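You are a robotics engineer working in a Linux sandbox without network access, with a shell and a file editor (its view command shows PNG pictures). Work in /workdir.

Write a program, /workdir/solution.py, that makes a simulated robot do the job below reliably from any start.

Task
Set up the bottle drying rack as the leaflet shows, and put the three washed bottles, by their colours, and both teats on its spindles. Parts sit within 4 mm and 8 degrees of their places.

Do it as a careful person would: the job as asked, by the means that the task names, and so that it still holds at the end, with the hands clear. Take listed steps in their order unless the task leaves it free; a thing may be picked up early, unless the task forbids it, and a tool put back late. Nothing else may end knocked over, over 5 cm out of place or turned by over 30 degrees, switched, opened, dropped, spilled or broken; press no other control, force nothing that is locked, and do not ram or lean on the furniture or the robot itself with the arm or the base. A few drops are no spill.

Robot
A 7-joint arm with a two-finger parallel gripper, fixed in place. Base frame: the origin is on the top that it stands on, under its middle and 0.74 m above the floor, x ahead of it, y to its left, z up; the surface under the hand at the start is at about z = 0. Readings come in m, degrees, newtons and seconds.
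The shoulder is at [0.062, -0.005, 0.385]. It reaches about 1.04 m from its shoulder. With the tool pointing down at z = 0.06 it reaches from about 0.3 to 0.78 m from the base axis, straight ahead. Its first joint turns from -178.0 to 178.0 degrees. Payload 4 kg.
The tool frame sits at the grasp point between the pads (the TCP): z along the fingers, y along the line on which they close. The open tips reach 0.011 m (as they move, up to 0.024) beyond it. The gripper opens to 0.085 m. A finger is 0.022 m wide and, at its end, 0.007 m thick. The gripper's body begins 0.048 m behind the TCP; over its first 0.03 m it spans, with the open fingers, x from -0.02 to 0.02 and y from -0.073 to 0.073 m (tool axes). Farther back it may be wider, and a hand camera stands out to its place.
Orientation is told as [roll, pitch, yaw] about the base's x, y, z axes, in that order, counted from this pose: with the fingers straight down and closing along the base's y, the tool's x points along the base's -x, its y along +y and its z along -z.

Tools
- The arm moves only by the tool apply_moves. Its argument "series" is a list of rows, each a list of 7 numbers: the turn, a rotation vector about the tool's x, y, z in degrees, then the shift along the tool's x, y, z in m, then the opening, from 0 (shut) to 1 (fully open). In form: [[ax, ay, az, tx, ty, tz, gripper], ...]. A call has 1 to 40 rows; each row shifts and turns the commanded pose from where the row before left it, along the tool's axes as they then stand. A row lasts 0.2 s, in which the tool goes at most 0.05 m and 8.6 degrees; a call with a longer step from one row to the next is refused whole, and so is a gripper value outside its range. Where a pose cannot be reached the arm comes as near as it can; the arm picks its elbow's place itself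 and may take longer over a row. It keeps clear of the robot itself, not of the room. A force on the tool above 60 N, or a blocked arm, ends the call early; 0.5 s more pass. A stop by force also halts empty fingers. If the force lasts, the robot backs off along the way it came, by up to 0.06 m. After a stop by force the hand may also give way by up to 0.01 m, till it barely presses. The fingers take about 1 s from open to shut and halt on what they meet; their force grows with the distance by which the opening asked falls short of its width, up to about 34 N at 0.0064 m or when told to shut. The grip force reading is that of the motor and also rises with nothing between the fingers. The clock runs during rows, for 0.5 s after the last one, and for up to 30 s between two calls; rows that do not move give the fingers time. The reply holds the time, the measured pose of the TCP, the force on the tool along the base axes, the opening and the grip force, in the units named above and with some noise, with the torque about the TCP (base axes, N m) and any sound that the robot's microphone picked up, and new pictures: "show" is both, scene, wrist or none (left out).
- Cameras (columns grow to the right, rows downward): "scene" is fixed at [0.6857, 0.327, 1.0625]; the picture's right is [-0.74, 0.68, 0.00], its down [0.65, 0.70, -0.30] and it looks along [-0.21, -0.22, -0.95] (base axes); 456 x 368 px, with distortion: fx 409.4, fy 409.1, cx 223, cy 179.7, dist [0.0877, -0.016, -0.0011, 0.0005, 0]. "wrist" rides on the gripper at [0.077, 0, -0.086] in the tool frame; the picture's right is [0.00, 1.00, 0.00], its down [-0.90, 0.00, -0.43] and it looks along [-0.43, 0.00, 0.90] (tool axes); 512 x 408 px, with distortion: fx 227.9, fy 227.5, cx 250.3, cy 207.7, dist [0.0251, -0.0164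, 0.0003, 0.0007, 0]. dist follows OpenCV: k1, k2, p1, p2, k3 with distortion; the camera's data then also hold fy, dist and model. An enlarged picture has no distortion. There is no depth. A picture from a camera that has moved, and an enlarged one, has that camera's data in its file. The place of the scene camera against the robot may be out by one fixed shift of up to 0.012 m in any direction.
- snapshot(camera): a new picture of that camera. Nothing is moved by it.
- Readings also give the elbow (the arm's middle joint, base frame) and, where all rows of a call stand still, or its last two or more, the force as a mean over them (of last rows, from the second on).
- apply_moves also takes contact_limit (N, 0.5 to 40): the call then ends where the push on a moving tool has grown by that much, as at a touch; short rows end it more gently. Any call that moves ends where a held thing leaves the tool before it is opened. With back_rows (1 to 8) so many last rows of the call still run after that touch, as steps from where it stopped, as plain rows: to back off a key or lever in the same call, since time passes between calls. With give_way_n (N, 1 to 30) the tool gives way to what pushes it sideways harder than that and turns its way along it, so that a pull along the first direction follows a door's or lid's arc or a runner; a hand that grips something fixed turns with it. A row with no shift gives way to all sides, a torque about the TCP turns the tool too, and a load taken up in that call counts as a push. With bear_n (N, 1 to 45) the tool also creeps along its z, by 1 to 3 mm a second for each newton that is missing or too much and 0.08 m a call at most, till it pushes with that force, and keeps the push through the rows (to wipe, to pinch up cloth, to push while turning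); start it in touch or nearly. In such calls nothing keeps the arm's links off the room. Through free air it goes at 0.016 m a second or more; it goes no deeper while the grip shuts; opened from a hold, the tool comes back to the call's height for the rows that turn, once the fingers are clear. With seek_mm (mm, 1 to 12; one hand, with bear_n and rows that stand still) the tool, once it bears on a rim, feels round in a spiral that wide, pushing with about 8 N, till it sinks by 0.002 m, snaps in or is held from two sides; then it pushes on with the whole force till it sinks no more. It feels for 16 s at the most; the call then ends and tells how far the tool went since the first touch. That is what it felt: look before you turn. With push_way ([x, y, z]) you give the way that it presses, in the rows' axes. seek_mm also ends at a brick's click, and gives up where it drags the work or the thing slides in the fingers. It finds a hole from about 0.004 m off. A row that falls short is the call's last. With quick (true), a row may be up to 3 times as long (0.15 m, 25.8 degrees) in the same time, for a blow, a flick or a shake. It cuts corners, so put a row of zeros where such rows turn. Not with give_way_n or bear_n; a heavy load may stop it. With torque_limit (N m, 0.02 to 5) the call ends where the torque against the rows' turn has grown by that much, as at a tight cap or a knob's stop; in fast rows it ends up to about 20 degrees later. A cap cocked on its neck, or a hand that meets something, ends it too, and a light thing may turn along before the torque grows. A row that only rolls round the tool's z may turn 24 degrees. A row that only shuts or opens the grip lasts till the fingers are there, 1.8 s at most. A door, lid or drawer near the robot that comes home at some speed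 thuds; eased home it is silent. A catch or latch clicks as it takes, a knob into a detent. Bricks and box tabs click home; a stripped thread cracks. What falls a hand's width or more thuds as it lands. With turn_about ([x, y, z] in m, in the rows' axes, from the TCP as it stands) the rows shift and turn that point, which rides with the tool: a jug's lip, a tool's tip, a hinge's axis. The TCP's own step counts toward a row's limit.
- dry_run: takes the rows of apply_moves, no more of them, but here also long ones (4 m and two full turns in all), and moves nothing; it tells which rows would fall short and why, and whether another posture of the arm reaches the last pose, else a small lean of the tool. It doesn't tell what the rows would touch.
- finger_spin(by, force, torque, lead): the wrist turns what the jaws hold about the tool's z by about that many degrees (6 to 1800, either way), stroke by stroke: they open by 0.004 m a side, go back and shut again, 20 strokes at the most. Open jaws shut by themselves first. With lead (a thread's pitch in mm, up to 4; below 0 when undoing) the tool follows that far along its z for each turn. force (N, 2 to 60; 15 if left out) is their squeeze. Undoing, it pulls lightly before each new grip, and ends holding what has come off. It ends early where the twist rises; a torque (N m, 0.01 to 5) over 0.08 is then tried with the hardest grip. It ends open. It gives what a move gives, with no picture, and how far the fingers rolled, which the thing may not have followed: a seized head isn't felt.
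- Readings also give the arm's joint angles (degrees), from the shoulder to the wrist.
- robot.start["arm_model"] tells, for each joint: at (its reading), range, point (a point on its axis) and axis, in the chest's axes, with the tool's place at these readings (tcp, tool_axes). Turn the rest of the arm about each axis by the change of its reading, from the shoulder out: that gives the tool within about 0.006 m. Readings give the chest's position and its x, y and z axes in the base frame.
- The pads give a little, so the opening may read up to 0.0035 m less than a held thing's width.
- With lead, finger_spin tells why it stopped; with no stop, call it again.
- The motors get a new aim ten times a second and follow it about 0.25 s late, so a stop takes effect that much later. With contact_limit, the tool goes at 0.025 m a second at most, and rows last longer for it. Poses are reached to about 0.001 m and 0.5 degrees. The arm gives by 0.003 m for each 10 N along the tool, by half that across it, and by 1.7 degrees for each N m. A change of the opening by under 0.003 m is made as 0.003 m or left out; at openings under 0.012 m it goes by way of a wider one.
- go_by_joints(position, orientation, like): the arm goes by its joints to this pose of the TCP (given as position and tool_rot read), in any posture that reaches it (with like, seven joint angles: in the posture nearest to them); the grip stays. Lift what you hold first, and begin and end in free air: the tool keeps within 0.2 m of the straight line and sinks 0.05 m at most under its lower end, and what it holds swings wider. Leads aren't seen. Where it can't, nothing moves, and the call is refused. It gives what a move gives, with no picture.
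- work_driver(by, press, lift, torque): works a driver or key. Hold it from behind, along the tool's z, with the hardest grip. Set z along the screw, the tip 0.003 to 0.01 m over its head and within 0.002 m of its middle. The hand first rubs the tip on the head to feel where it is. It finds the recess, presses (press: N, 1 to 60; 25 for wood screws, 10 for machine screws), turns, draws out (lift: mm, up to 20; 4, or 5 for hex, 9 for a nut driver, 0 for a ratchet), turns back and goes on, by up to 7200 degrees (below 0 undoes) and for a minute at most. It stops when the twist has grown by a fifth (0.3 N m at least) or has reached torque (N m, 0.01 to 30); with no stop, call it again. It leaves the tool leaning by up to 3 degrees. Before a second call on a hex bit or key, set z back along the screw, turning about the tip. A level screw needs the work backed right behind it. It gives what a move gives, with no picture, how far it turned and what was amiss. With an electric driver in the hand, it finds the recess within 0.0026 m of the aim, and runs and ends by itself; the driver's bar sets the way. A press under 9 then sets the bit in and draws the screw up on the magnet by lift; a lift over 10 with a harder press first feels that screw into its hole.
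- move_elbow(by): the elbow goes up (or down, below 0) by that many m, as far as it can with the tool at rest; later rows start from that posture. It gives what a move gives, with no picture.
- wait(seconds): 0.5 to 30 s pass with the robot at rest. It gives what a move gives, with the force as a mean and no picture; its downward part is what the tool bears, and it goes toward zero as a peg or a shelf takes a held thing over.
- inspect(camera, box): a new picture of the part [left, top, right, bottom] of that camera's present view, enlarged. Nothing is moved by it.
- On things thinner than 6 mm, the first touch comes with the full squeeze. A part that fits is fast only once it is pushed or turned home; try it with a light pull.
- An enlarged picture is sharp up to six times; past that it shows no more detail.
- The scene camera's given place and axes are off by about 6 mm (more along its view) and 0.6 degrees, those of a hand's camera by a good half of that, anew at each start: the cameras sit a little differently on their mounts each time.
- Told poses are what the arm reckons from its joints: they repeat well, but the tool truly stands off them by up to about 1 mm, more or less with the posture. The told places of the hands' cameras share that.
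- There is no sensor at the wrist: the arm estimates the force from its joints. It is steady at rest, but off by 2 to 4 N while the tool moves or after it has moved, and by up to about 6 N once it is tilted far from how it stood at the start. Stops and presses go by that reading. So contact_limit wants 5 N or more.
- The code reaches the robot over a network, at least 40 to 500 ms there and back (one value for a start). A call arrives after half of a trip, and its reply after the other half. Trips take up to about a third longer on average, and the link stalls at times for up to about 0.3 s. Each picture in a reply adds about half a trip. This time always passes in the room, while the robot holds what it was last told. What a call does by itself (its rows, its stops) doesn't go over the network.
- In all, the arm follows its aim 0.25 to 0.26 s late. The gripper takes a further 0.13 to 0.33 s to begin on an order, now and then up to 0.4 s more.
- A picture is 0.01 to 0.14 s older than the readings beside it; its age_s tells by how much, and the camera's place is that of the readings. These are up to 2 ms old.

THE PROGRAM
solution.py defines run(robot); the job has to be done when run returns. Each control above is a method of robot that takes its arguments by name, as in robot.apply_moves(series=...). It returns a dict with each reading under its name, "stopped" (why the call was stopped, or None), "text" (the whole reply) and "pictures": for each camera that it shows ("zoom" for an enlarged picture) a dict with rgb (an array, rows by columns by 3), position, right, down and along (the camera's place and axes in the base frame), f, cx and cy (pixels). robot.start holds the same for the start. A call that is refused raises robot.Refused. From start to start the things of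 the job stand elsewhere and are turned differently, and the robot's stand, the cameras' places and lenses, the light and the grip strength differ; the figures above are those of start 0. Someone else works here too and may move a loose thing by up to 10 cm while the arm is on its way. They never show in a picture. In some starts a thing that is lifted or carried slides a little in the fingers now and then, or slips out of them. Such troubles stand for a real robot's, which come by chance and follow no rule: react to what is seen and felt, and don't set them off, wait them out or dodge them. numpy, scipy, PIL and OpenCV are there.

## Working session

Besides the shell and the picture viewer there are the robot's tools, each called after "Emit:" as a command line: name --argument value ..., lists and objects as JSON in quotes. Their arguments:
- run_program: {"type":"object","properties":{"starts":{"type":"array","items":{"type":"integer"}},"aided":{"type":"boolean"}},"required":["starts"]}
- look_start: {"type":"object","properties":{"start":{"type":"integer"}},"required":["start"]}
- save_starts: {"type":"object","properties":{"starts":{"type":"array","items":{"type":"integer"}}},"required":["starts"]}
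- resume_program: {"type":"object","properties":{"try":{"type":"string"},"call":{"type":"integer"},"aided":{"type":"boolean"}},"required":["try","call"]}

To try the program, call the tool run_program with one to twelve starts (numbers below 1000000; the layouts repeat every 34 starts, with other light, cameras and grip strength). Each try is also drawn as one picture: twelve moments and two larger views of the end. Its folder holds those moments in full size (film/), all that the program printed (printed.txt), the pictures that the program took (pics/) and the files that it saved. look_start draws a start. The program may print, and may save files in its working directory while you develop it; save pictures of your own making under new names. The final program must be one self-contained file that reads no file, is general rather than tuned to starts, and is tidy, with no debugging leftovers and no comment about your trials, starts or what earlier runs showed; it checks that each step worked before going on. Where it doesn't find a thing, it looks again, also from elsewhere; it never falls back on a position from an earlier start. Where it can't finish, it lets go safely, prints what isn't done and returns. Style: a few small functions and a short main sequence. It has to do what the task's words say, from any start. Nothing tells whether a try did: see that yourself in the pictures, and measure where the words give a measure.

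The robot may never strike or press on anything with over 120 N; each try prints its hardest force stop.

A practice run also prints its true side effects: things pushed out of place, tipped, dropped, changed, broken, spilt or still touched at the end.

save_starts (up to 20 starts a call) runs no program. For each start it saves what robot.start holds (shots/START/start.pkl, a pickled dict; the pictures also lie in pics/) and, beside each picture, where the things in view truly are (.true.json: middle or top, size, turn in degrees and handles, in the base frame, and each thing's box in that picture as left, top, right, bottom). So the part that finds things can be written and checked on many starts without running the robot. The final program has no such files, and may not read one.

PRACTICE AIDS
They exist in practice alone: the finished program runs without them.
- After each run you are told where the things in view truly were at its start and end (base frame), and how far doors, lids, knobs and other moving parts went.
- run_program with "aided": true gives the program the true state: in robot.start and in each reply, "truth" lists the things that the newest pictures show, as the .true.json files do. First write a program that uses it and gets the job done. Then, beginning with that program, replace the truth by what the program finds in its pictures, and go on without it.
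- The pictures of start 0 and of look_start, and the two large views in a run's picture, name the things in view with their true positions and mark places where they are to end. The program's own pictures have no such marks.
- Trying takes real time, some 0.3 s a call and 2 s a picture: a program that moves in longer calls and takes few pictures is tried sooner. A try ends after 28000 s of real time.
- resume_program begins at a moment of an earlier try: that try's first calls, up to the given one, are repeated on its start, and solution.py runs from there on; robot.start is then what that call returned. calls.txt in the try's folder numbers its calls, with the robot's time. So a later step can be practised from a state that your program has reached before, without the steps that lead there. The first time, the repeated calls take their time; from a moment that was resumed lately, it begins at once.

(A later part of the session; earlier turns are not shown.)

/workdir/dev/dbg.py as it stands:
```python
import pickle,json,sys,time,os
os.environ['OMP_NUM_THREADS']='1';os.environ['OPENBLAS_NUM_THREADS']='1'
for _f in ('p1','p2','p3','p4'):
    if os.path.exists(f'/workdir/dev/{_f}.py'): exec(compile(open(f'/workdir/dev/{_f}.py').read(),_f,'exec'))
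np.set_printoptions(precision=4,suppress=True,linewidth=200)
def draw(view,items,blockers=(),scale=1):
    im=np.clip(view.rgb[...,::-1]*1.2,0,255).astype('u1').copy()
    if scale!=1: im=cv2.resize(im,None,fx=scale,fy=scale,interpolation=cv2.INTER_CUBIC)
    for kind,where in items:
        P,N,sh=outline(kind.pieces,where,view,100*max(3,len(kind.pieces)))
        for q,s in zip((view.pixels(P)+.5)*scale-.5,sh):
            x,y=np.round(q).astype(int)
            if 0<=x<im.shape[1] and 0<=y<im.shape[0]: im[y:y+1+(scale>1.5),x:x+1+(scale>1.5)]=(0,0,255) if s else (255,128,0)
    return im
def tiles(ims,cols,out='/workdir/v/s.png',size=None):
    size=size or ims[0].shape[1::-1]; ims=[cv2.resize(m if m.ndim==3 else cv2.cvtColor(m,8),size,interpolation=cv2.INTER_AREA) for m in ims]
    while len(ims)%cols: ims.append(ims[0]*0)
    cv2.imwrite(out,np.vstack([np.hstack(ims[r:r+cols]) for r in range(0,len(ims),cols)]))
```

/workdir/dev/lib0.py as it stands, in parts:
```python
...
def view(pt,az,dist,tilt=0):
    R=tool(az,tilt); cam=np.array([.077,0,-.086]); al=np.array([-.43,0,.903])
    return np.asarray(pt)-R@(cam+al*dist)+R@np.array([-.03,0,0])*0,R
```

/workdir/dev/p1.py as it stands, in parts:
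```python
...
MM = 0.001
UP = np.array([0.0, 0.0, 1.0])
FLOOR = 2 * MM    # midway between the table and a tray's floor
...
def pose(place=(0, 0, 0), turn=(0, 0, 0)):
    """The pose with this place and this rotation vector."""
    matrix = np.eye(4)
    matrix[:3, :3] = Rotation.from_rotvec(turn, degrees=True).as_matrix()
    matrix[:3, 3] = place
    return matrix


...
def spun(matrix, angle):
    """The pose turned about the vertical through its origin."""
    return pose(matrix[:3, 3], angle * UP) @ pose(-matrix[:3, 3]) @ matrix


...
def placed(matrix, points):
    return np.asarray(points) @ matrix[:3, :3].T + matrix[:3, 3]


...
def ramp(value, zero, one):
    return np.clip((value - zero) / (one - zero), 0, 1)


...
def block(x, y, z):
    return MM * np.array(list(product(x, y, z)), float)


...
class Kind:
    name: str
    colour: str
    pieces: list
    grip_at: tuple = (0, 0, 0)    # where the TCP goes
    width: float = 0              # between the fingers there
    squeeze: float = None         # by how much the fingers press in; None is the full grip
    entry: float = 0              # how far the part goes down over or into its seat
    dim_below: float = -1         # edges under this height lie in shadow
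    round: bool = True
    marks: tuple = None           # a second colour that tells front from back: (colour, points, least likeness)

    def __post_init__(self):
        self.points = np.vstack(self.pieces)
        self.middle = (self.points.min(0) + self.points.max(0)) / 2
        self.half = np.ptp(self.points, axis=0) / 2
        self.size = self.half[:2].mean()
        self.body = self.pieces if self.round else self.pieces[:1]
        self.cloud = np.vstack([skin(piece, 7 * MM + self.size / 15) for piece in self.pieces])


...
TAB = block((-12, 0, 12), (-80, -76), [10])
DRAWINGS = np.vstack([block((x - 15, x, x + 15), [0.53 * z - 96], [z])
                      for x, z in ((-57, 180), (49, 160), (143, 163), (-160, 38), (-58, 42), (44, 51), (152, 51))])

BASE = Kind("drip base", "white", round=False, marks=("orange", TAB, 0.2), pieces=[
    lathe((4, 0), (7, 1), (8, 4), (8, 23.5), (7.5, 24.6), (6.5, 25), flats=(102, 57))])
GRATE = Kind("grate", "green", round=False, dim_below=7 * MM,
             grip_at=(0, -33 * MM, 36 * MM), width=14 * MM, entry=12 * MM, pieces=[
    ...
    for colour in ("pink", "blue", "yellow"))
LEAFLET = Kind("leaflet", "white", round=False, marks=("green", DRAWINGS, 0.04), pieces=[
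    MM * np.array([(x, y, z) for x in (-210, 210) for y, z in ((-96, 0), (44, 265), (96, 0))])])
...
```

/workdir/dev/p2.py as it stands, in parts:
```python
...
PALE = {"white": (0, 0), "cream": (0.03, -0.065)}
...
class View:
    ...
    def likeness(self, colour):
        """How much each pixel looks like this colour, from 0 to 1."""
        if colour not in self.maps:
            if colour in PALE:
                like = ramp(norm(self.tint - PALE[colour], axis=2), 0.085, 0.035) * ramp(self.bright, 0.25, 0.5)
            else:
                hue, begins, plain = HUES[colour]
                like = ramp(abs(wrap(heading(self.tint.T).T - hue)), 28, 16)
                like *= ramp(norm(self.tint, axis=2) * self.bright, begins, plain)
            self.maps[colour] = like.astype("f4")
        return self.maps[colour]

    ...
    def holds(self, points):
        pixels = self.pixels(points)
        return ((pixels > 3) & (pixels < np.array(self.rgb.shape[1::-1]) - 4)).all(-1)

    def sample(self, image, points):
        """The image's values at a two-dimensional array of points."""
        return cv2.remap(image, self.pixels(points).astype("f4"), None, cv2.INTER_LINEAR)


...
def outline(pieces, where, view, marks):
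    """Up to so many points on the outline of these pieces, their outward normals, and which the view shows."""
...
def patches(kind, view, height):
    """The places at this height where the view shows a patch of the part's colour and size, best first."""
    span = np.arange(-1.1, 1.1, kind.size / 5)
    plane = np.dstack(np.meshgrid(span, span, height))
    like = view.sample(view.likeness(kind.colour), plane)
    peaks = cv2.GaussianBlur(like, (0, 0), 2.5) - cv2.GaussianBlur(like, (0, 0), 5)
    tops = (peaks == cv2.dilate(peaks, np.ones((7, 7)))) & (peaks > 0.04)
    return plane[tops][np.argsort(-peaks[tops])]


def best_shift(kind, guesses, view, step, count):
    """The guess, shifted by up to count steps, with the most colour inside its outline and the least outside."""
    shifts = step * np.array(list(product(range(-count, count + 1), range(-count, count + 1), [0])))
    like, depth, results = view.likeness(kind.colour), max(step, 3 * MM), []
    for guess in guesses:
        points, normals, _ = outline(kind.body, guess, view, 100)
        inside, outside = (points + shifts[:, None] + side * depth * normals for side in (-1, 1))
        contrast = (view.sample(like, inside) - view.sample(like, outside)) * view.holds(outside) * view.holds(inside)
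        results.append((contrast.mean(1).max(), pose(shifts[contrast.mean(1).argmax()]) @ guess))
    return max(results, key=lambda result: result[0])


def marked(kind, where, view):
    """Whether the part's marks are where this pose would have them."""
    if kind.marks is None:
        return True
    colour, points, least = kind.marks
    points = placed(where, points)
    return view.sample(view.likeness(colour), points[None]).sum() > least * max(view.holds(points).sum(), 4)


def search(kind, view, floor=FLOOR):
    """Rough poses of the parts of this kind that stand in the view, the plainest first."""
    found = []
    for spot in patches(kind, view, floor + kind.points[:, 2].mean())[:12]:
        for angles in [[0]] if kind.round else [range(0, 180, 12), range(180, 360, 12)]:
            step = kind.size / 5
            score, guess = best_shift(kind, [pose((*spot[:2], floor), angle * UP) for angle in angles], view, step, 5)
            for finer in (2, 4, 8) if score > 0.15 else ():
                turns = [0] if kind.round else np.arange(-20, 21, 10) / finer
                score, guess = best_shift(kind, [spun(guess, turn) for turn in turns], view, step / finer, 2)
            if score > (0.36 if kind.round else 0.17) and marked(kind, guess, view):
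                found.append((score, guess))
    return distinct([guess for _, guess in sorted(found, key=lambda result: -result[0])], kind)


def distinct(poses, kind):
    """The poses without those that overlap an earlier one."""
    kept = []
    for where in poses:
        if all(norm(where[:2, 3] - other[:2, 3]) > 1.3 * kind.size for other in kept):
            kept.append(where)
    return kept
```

View /workdir/v/s.png

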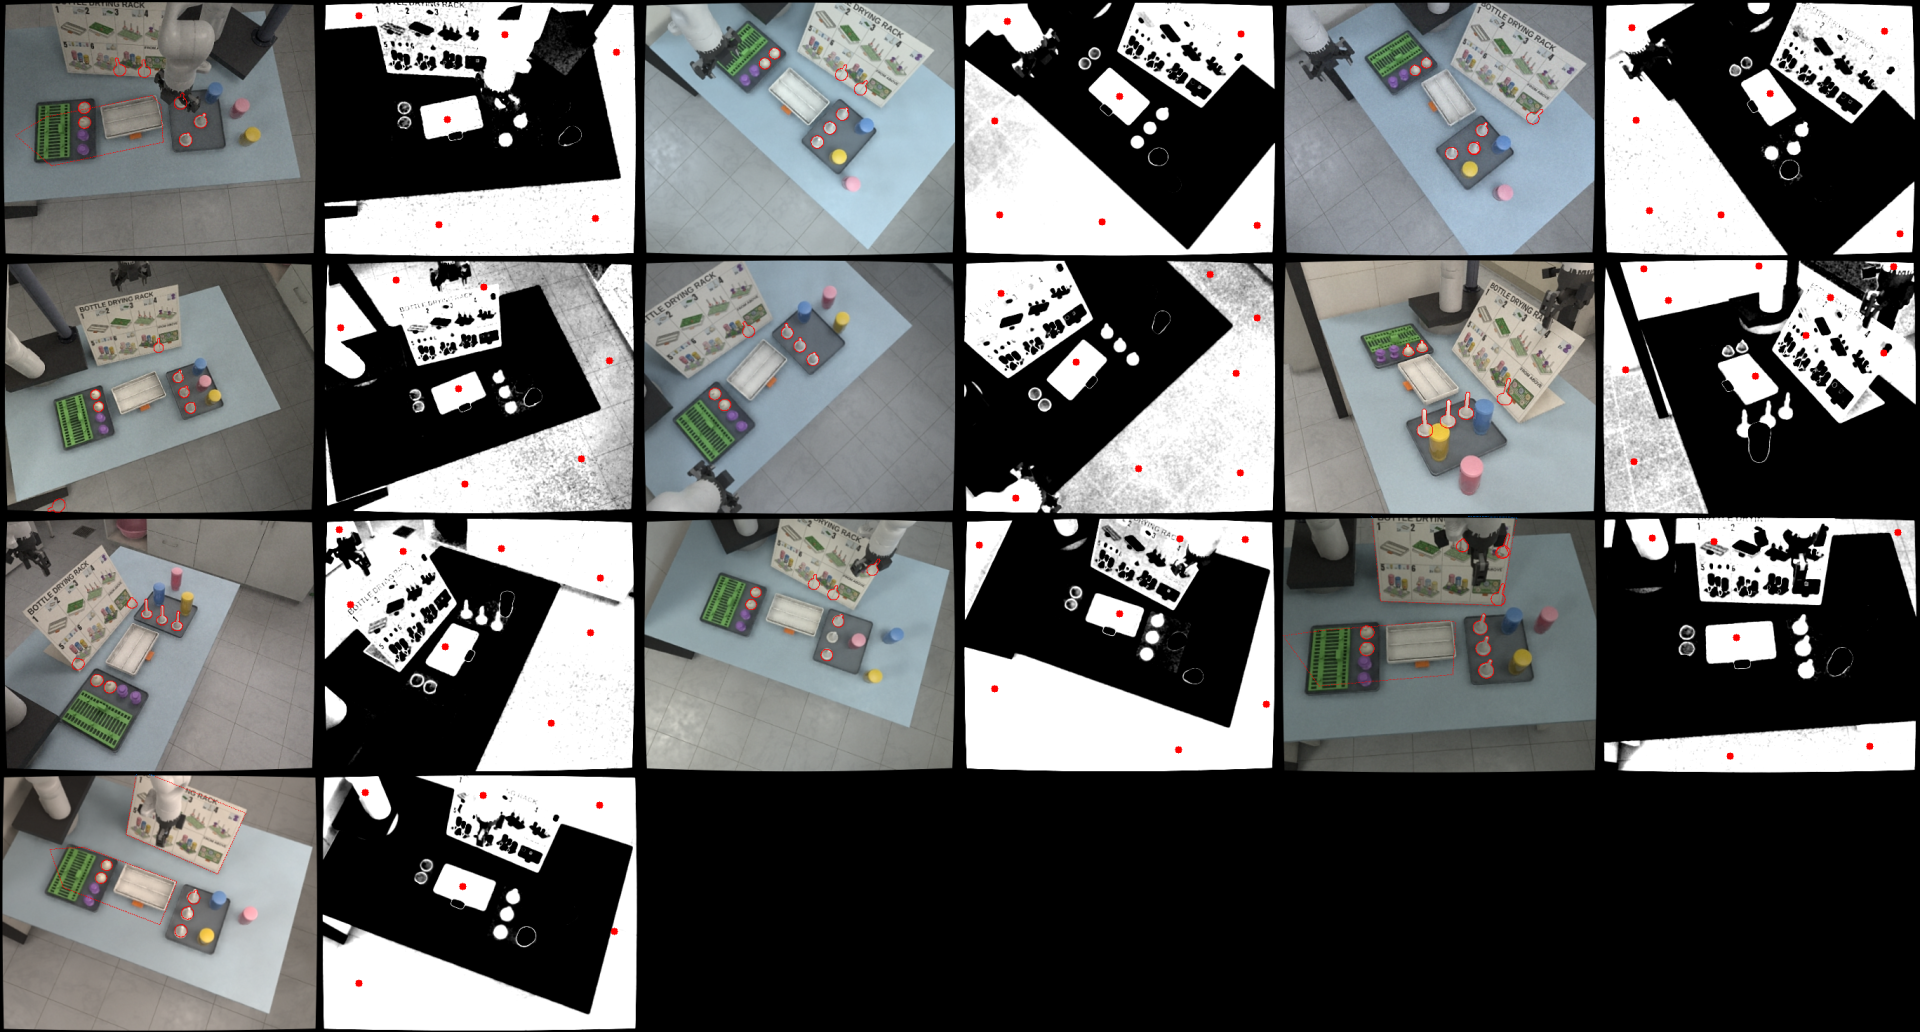

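```bash
cd /workdir && python3 - <<'E'
p=open('dev/p1.py').read()
p=p.replace('''DRAWINGS = np.vstack([block((x - 15, x, x + 15), [0.53 * z - 96], [z])
                      for x, z in ((-57, 180), (49, 160), (143, 163), (-160, 38), (-58, 42), (44, 51), (152, 51))])''',
'''DRAWINGS = MM * np.array([(x, 0.53 * z - 96, z) for x, z in (
    (-57, 180), (49, 160), (143, 163), (-160, 38), (-58, 42), (44, 51), (152, 51))])''')
p=p.replace('("orange", TAB, 0.2)','("orange", TAB)').replace('("green", DRAWINGS, 0.04)','("print", DRAWINGS)').replace('(colour, points, least likeness)','(colour, points)')
open('dev/p1.py','w').write(p)
q=open('dev/p2.py').read()
q=q.replace('''            if colour in PALE:
''','''            if colour == "print":    # green drawings on white paper
                green, white = (cv2.GaussianBlur(self.likeness(name), (0, 0), 8) for name in ("green", "white"))
                like = ramp(green, 0.002, 0.02) * ramp(white, 0.1, 0.25)
            elif colour in PALE:
''')
q=q.replace('''    like = view.sample(view.likeness(kind.colour), plane)
''','''    like = view.sample(view.likeness(kind.marks[0] if kind.marks else kind.colour), plane)
''').replace('(peaks > 0.04)','(peaks > 0.02)')
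q=q.replace('''    colour, points, least = kind.marks
    points = placed(where, points)
    return view.sample(view.likeness(colour), points[None]).sum() > least * max(view.holds(points).sum(), 4)''','''    colour, points = kind.marks[0], placed(where, kind.marks[1])
    return view.sample(view.likeness(colour), points[None]).sum() > 0.45 * max(view.holds(points).sum(), 4)''')
open('dev/p2.py','w').write(q)
E
python3 dev/t6.py scene
```

```text
drip base 0.13s miss [1] false [] err 0.024
grate 0.21s miss [] false [] err 0.029
tall spindle 0.08s miss [26, 30] false [0, 0, 0, 1, 1, 1, 1, 2, 2, 3, 3, 3, 4, 4, 5, 6, 6, 7, 8, 8, 9, 10, 10, 12, 12, 14, 15, 16, 17, 18, 19, 19, 19, 20, 20, 20, 21, 22, 22, 25, 25, 26, 26, 26, 27, 27, 28, 29, 29, 29, 30, 30, 30, 31, 31, 32, 32] err 0.027
short spindle 0.04s miss [] false [] err 0.025
teat 0.08s miss [] false [3, 3, 3, 3, 7, 8, 12, 18, 19, 21, 22, 24, 24, 26, 26, 27, 27, 32] err 0.025
pink bottle 0.03s miss [] false [] err 0.037
blue bottle 0.02s miss [8, 11, 12] false [] err 0.025
yellow bottle 0.03s miss [8, 13] false [] err 0.036
leaflet 0.17s miss [1, 2, 5, 7, 14, 17, 24, 26, 28, 31] false [2] err 0.029
```

View /workdir/v/s.png

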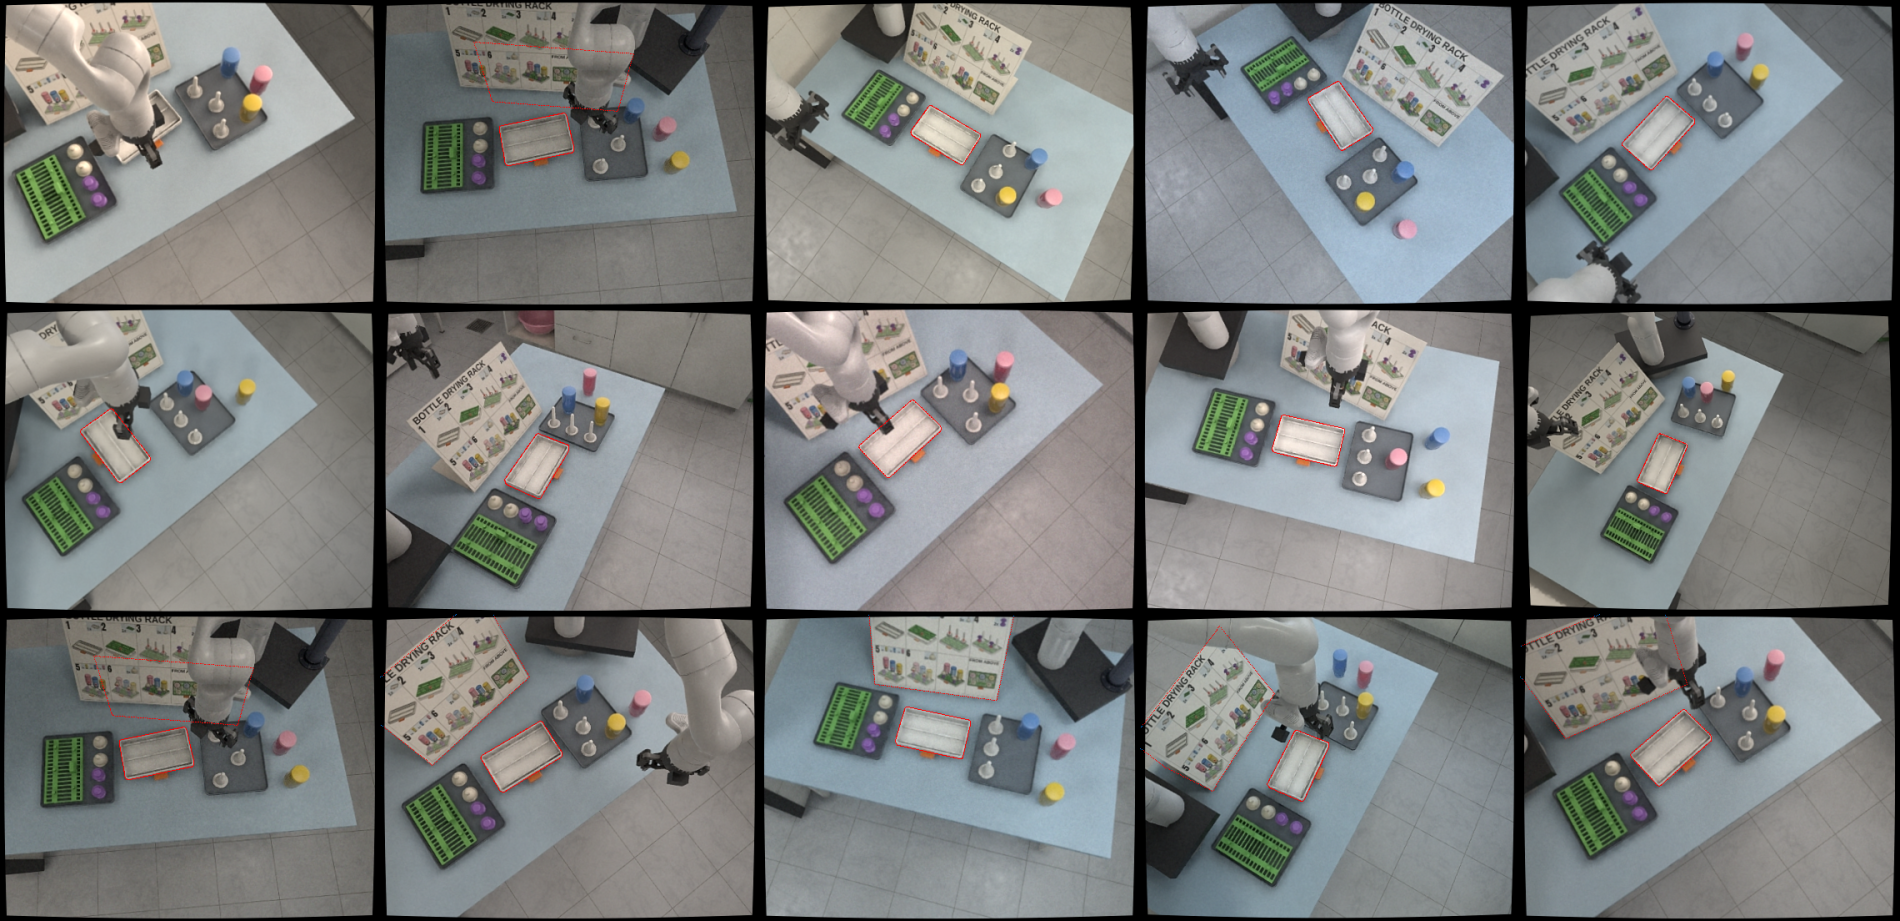

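```bash
cd /workdir && python3 - <<'E'
p=open('dev/p1.py').read()
p=p.replace('LEAFLET = Kind("leaflet", "white"','LEAFLET = Kind("leaflet", "paper"')
open('dev/p1.py','w').write(p)
q=open('dev/p2.py').read()
q=q.replace('''            elif colour in PALE:
''','''            elif colour == "paper":    # white, with its print filled in
                like = cv2.morphologyEx(self.likeness("white"), cv2.MORPH_CLOSE, np.ones((17, 17)))
            elif colour in PALE:
''')
a=q.index('def best_shift'); b=q.index('def search')
q=q[:a]+'''def best_shift(kind, guesses, view, step, count):
    """The guess, shifted by up to count steps, with the most colour inside its outline and the least outside."""
    shifts = step * np.array(list(product(range(-count, count + 1), range(-count, count + 1), [0])))[:, None]
    like, depth, results = view.likeness(kind.colour), max(step, 3 * MM), []
    for guess in guesses:
        points, normals, _ = outline(kind.body, guess, view, 100)
        inside, outside = points + shifts - depth * normals, points + shifts + depth * normals
        scores = np.mean((view.sample(like, inside) - view.sample(like, outside)) * view.holds(outside), axis=1)
        if kind.marks:
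            scores *= view.sample(view.likeness(kind.marks[0]), placed(guess, kind.marks[1]) + shifts).mean(1)
        results.append((scores.max(), pose(shifts[scores.argmax(), 0]) @ guess))
    return max(results, key=lambda result: result[0])


def search(kind, view, floor=FLOOR):
    """Rough poses of the parts of this kind that stand in the view, the plainest first."""
    found, step = [], kind.size / 5
    for spot in patches(kind, view, floor + kind.points[:, 2].mean())[:12]:
        guesses = [pose((*spot[:2], floor), angle * UP) for angle in ([0] if kind.round else range(0, 360, 12))]
        score, guess = best_shift(kind, guesses, view, step, 5)
        for finer in (2, 4, 8) if score > kind.plain / 3 else ():
            guesses = [spun(guess, angle) for angle in ([0] if kind.round else np.arange(-20, 21, 10) / finer)]
            score, guess = best_shift(kind, guesses, view, step / finer, 2)
        if score > kind.plain:
            found.append((score, guess))
            if DEBUG: print(kind.name, round(score,2), guess[:2,3])
    return distinct([guess for _, guess in sorted(found, key=lambda result: -result[0])], kind)


'''+q[q.index('def distinct'):]
open('dev/p2.py','w').write(q)
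p=open('dev/p1.py').read()
p=p.replace('''    round: bool = True
''','''    plain: float = 0.36           # the contrast along its outline from which it counts as seen
    round: bool = True
''').replace('"white", round=False, marks','"white", round=False, plain=0.25, marks').replace('"paper", round=False,','"paper", round=False, plain=0.1,').replace('"green", round=False,','"green", round=False, plain=0.17,')
open('dev/p1.py','w').write(p)
E
sed -i 's/^import pickle,json/DEBUG=False\nimport pickle,json/' dev/dbg.py; python3 dev/t6.py scene | grep -v "tall\|teat"; sed 's/^cam=sys/DEBUG=True;cam=sys/' dev/t6.py > /tmp/t6.py; python3 /tmp/t6.py scene | grep "^leaflet 0\.[0-9]* " | awk '{printf $2" "}'
```

```text
drip base 0.09s miss [1] false [] err 0.024
grate 0.15s miss [] false [] err 0.029
short spindle 0.04s miss [] false [] err 0.025
pink bottle 0.03s miss [] false [] err 0.037
blue bottle 0.02s miss [8, 11, 12] false [] err 0.025
yellow bottle 0.03s miss [8, 13] false [] err 0.036
leaflet 0.12s miss [17] false [] err 0.034
0.31 0.16 0.16 0.23 0.54 0.38 0.36 0.33 0.4 0.39 0.27 0.43 0.32 0.36 0.19 0.46 0.21 0.33 0.33 0.46 0.39 0.49 0.51 0.29 0.24 0.25 0.33 0.19 0.52 0.3 0.36 0.36 0.31 0.29 0.37 0.33 
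```

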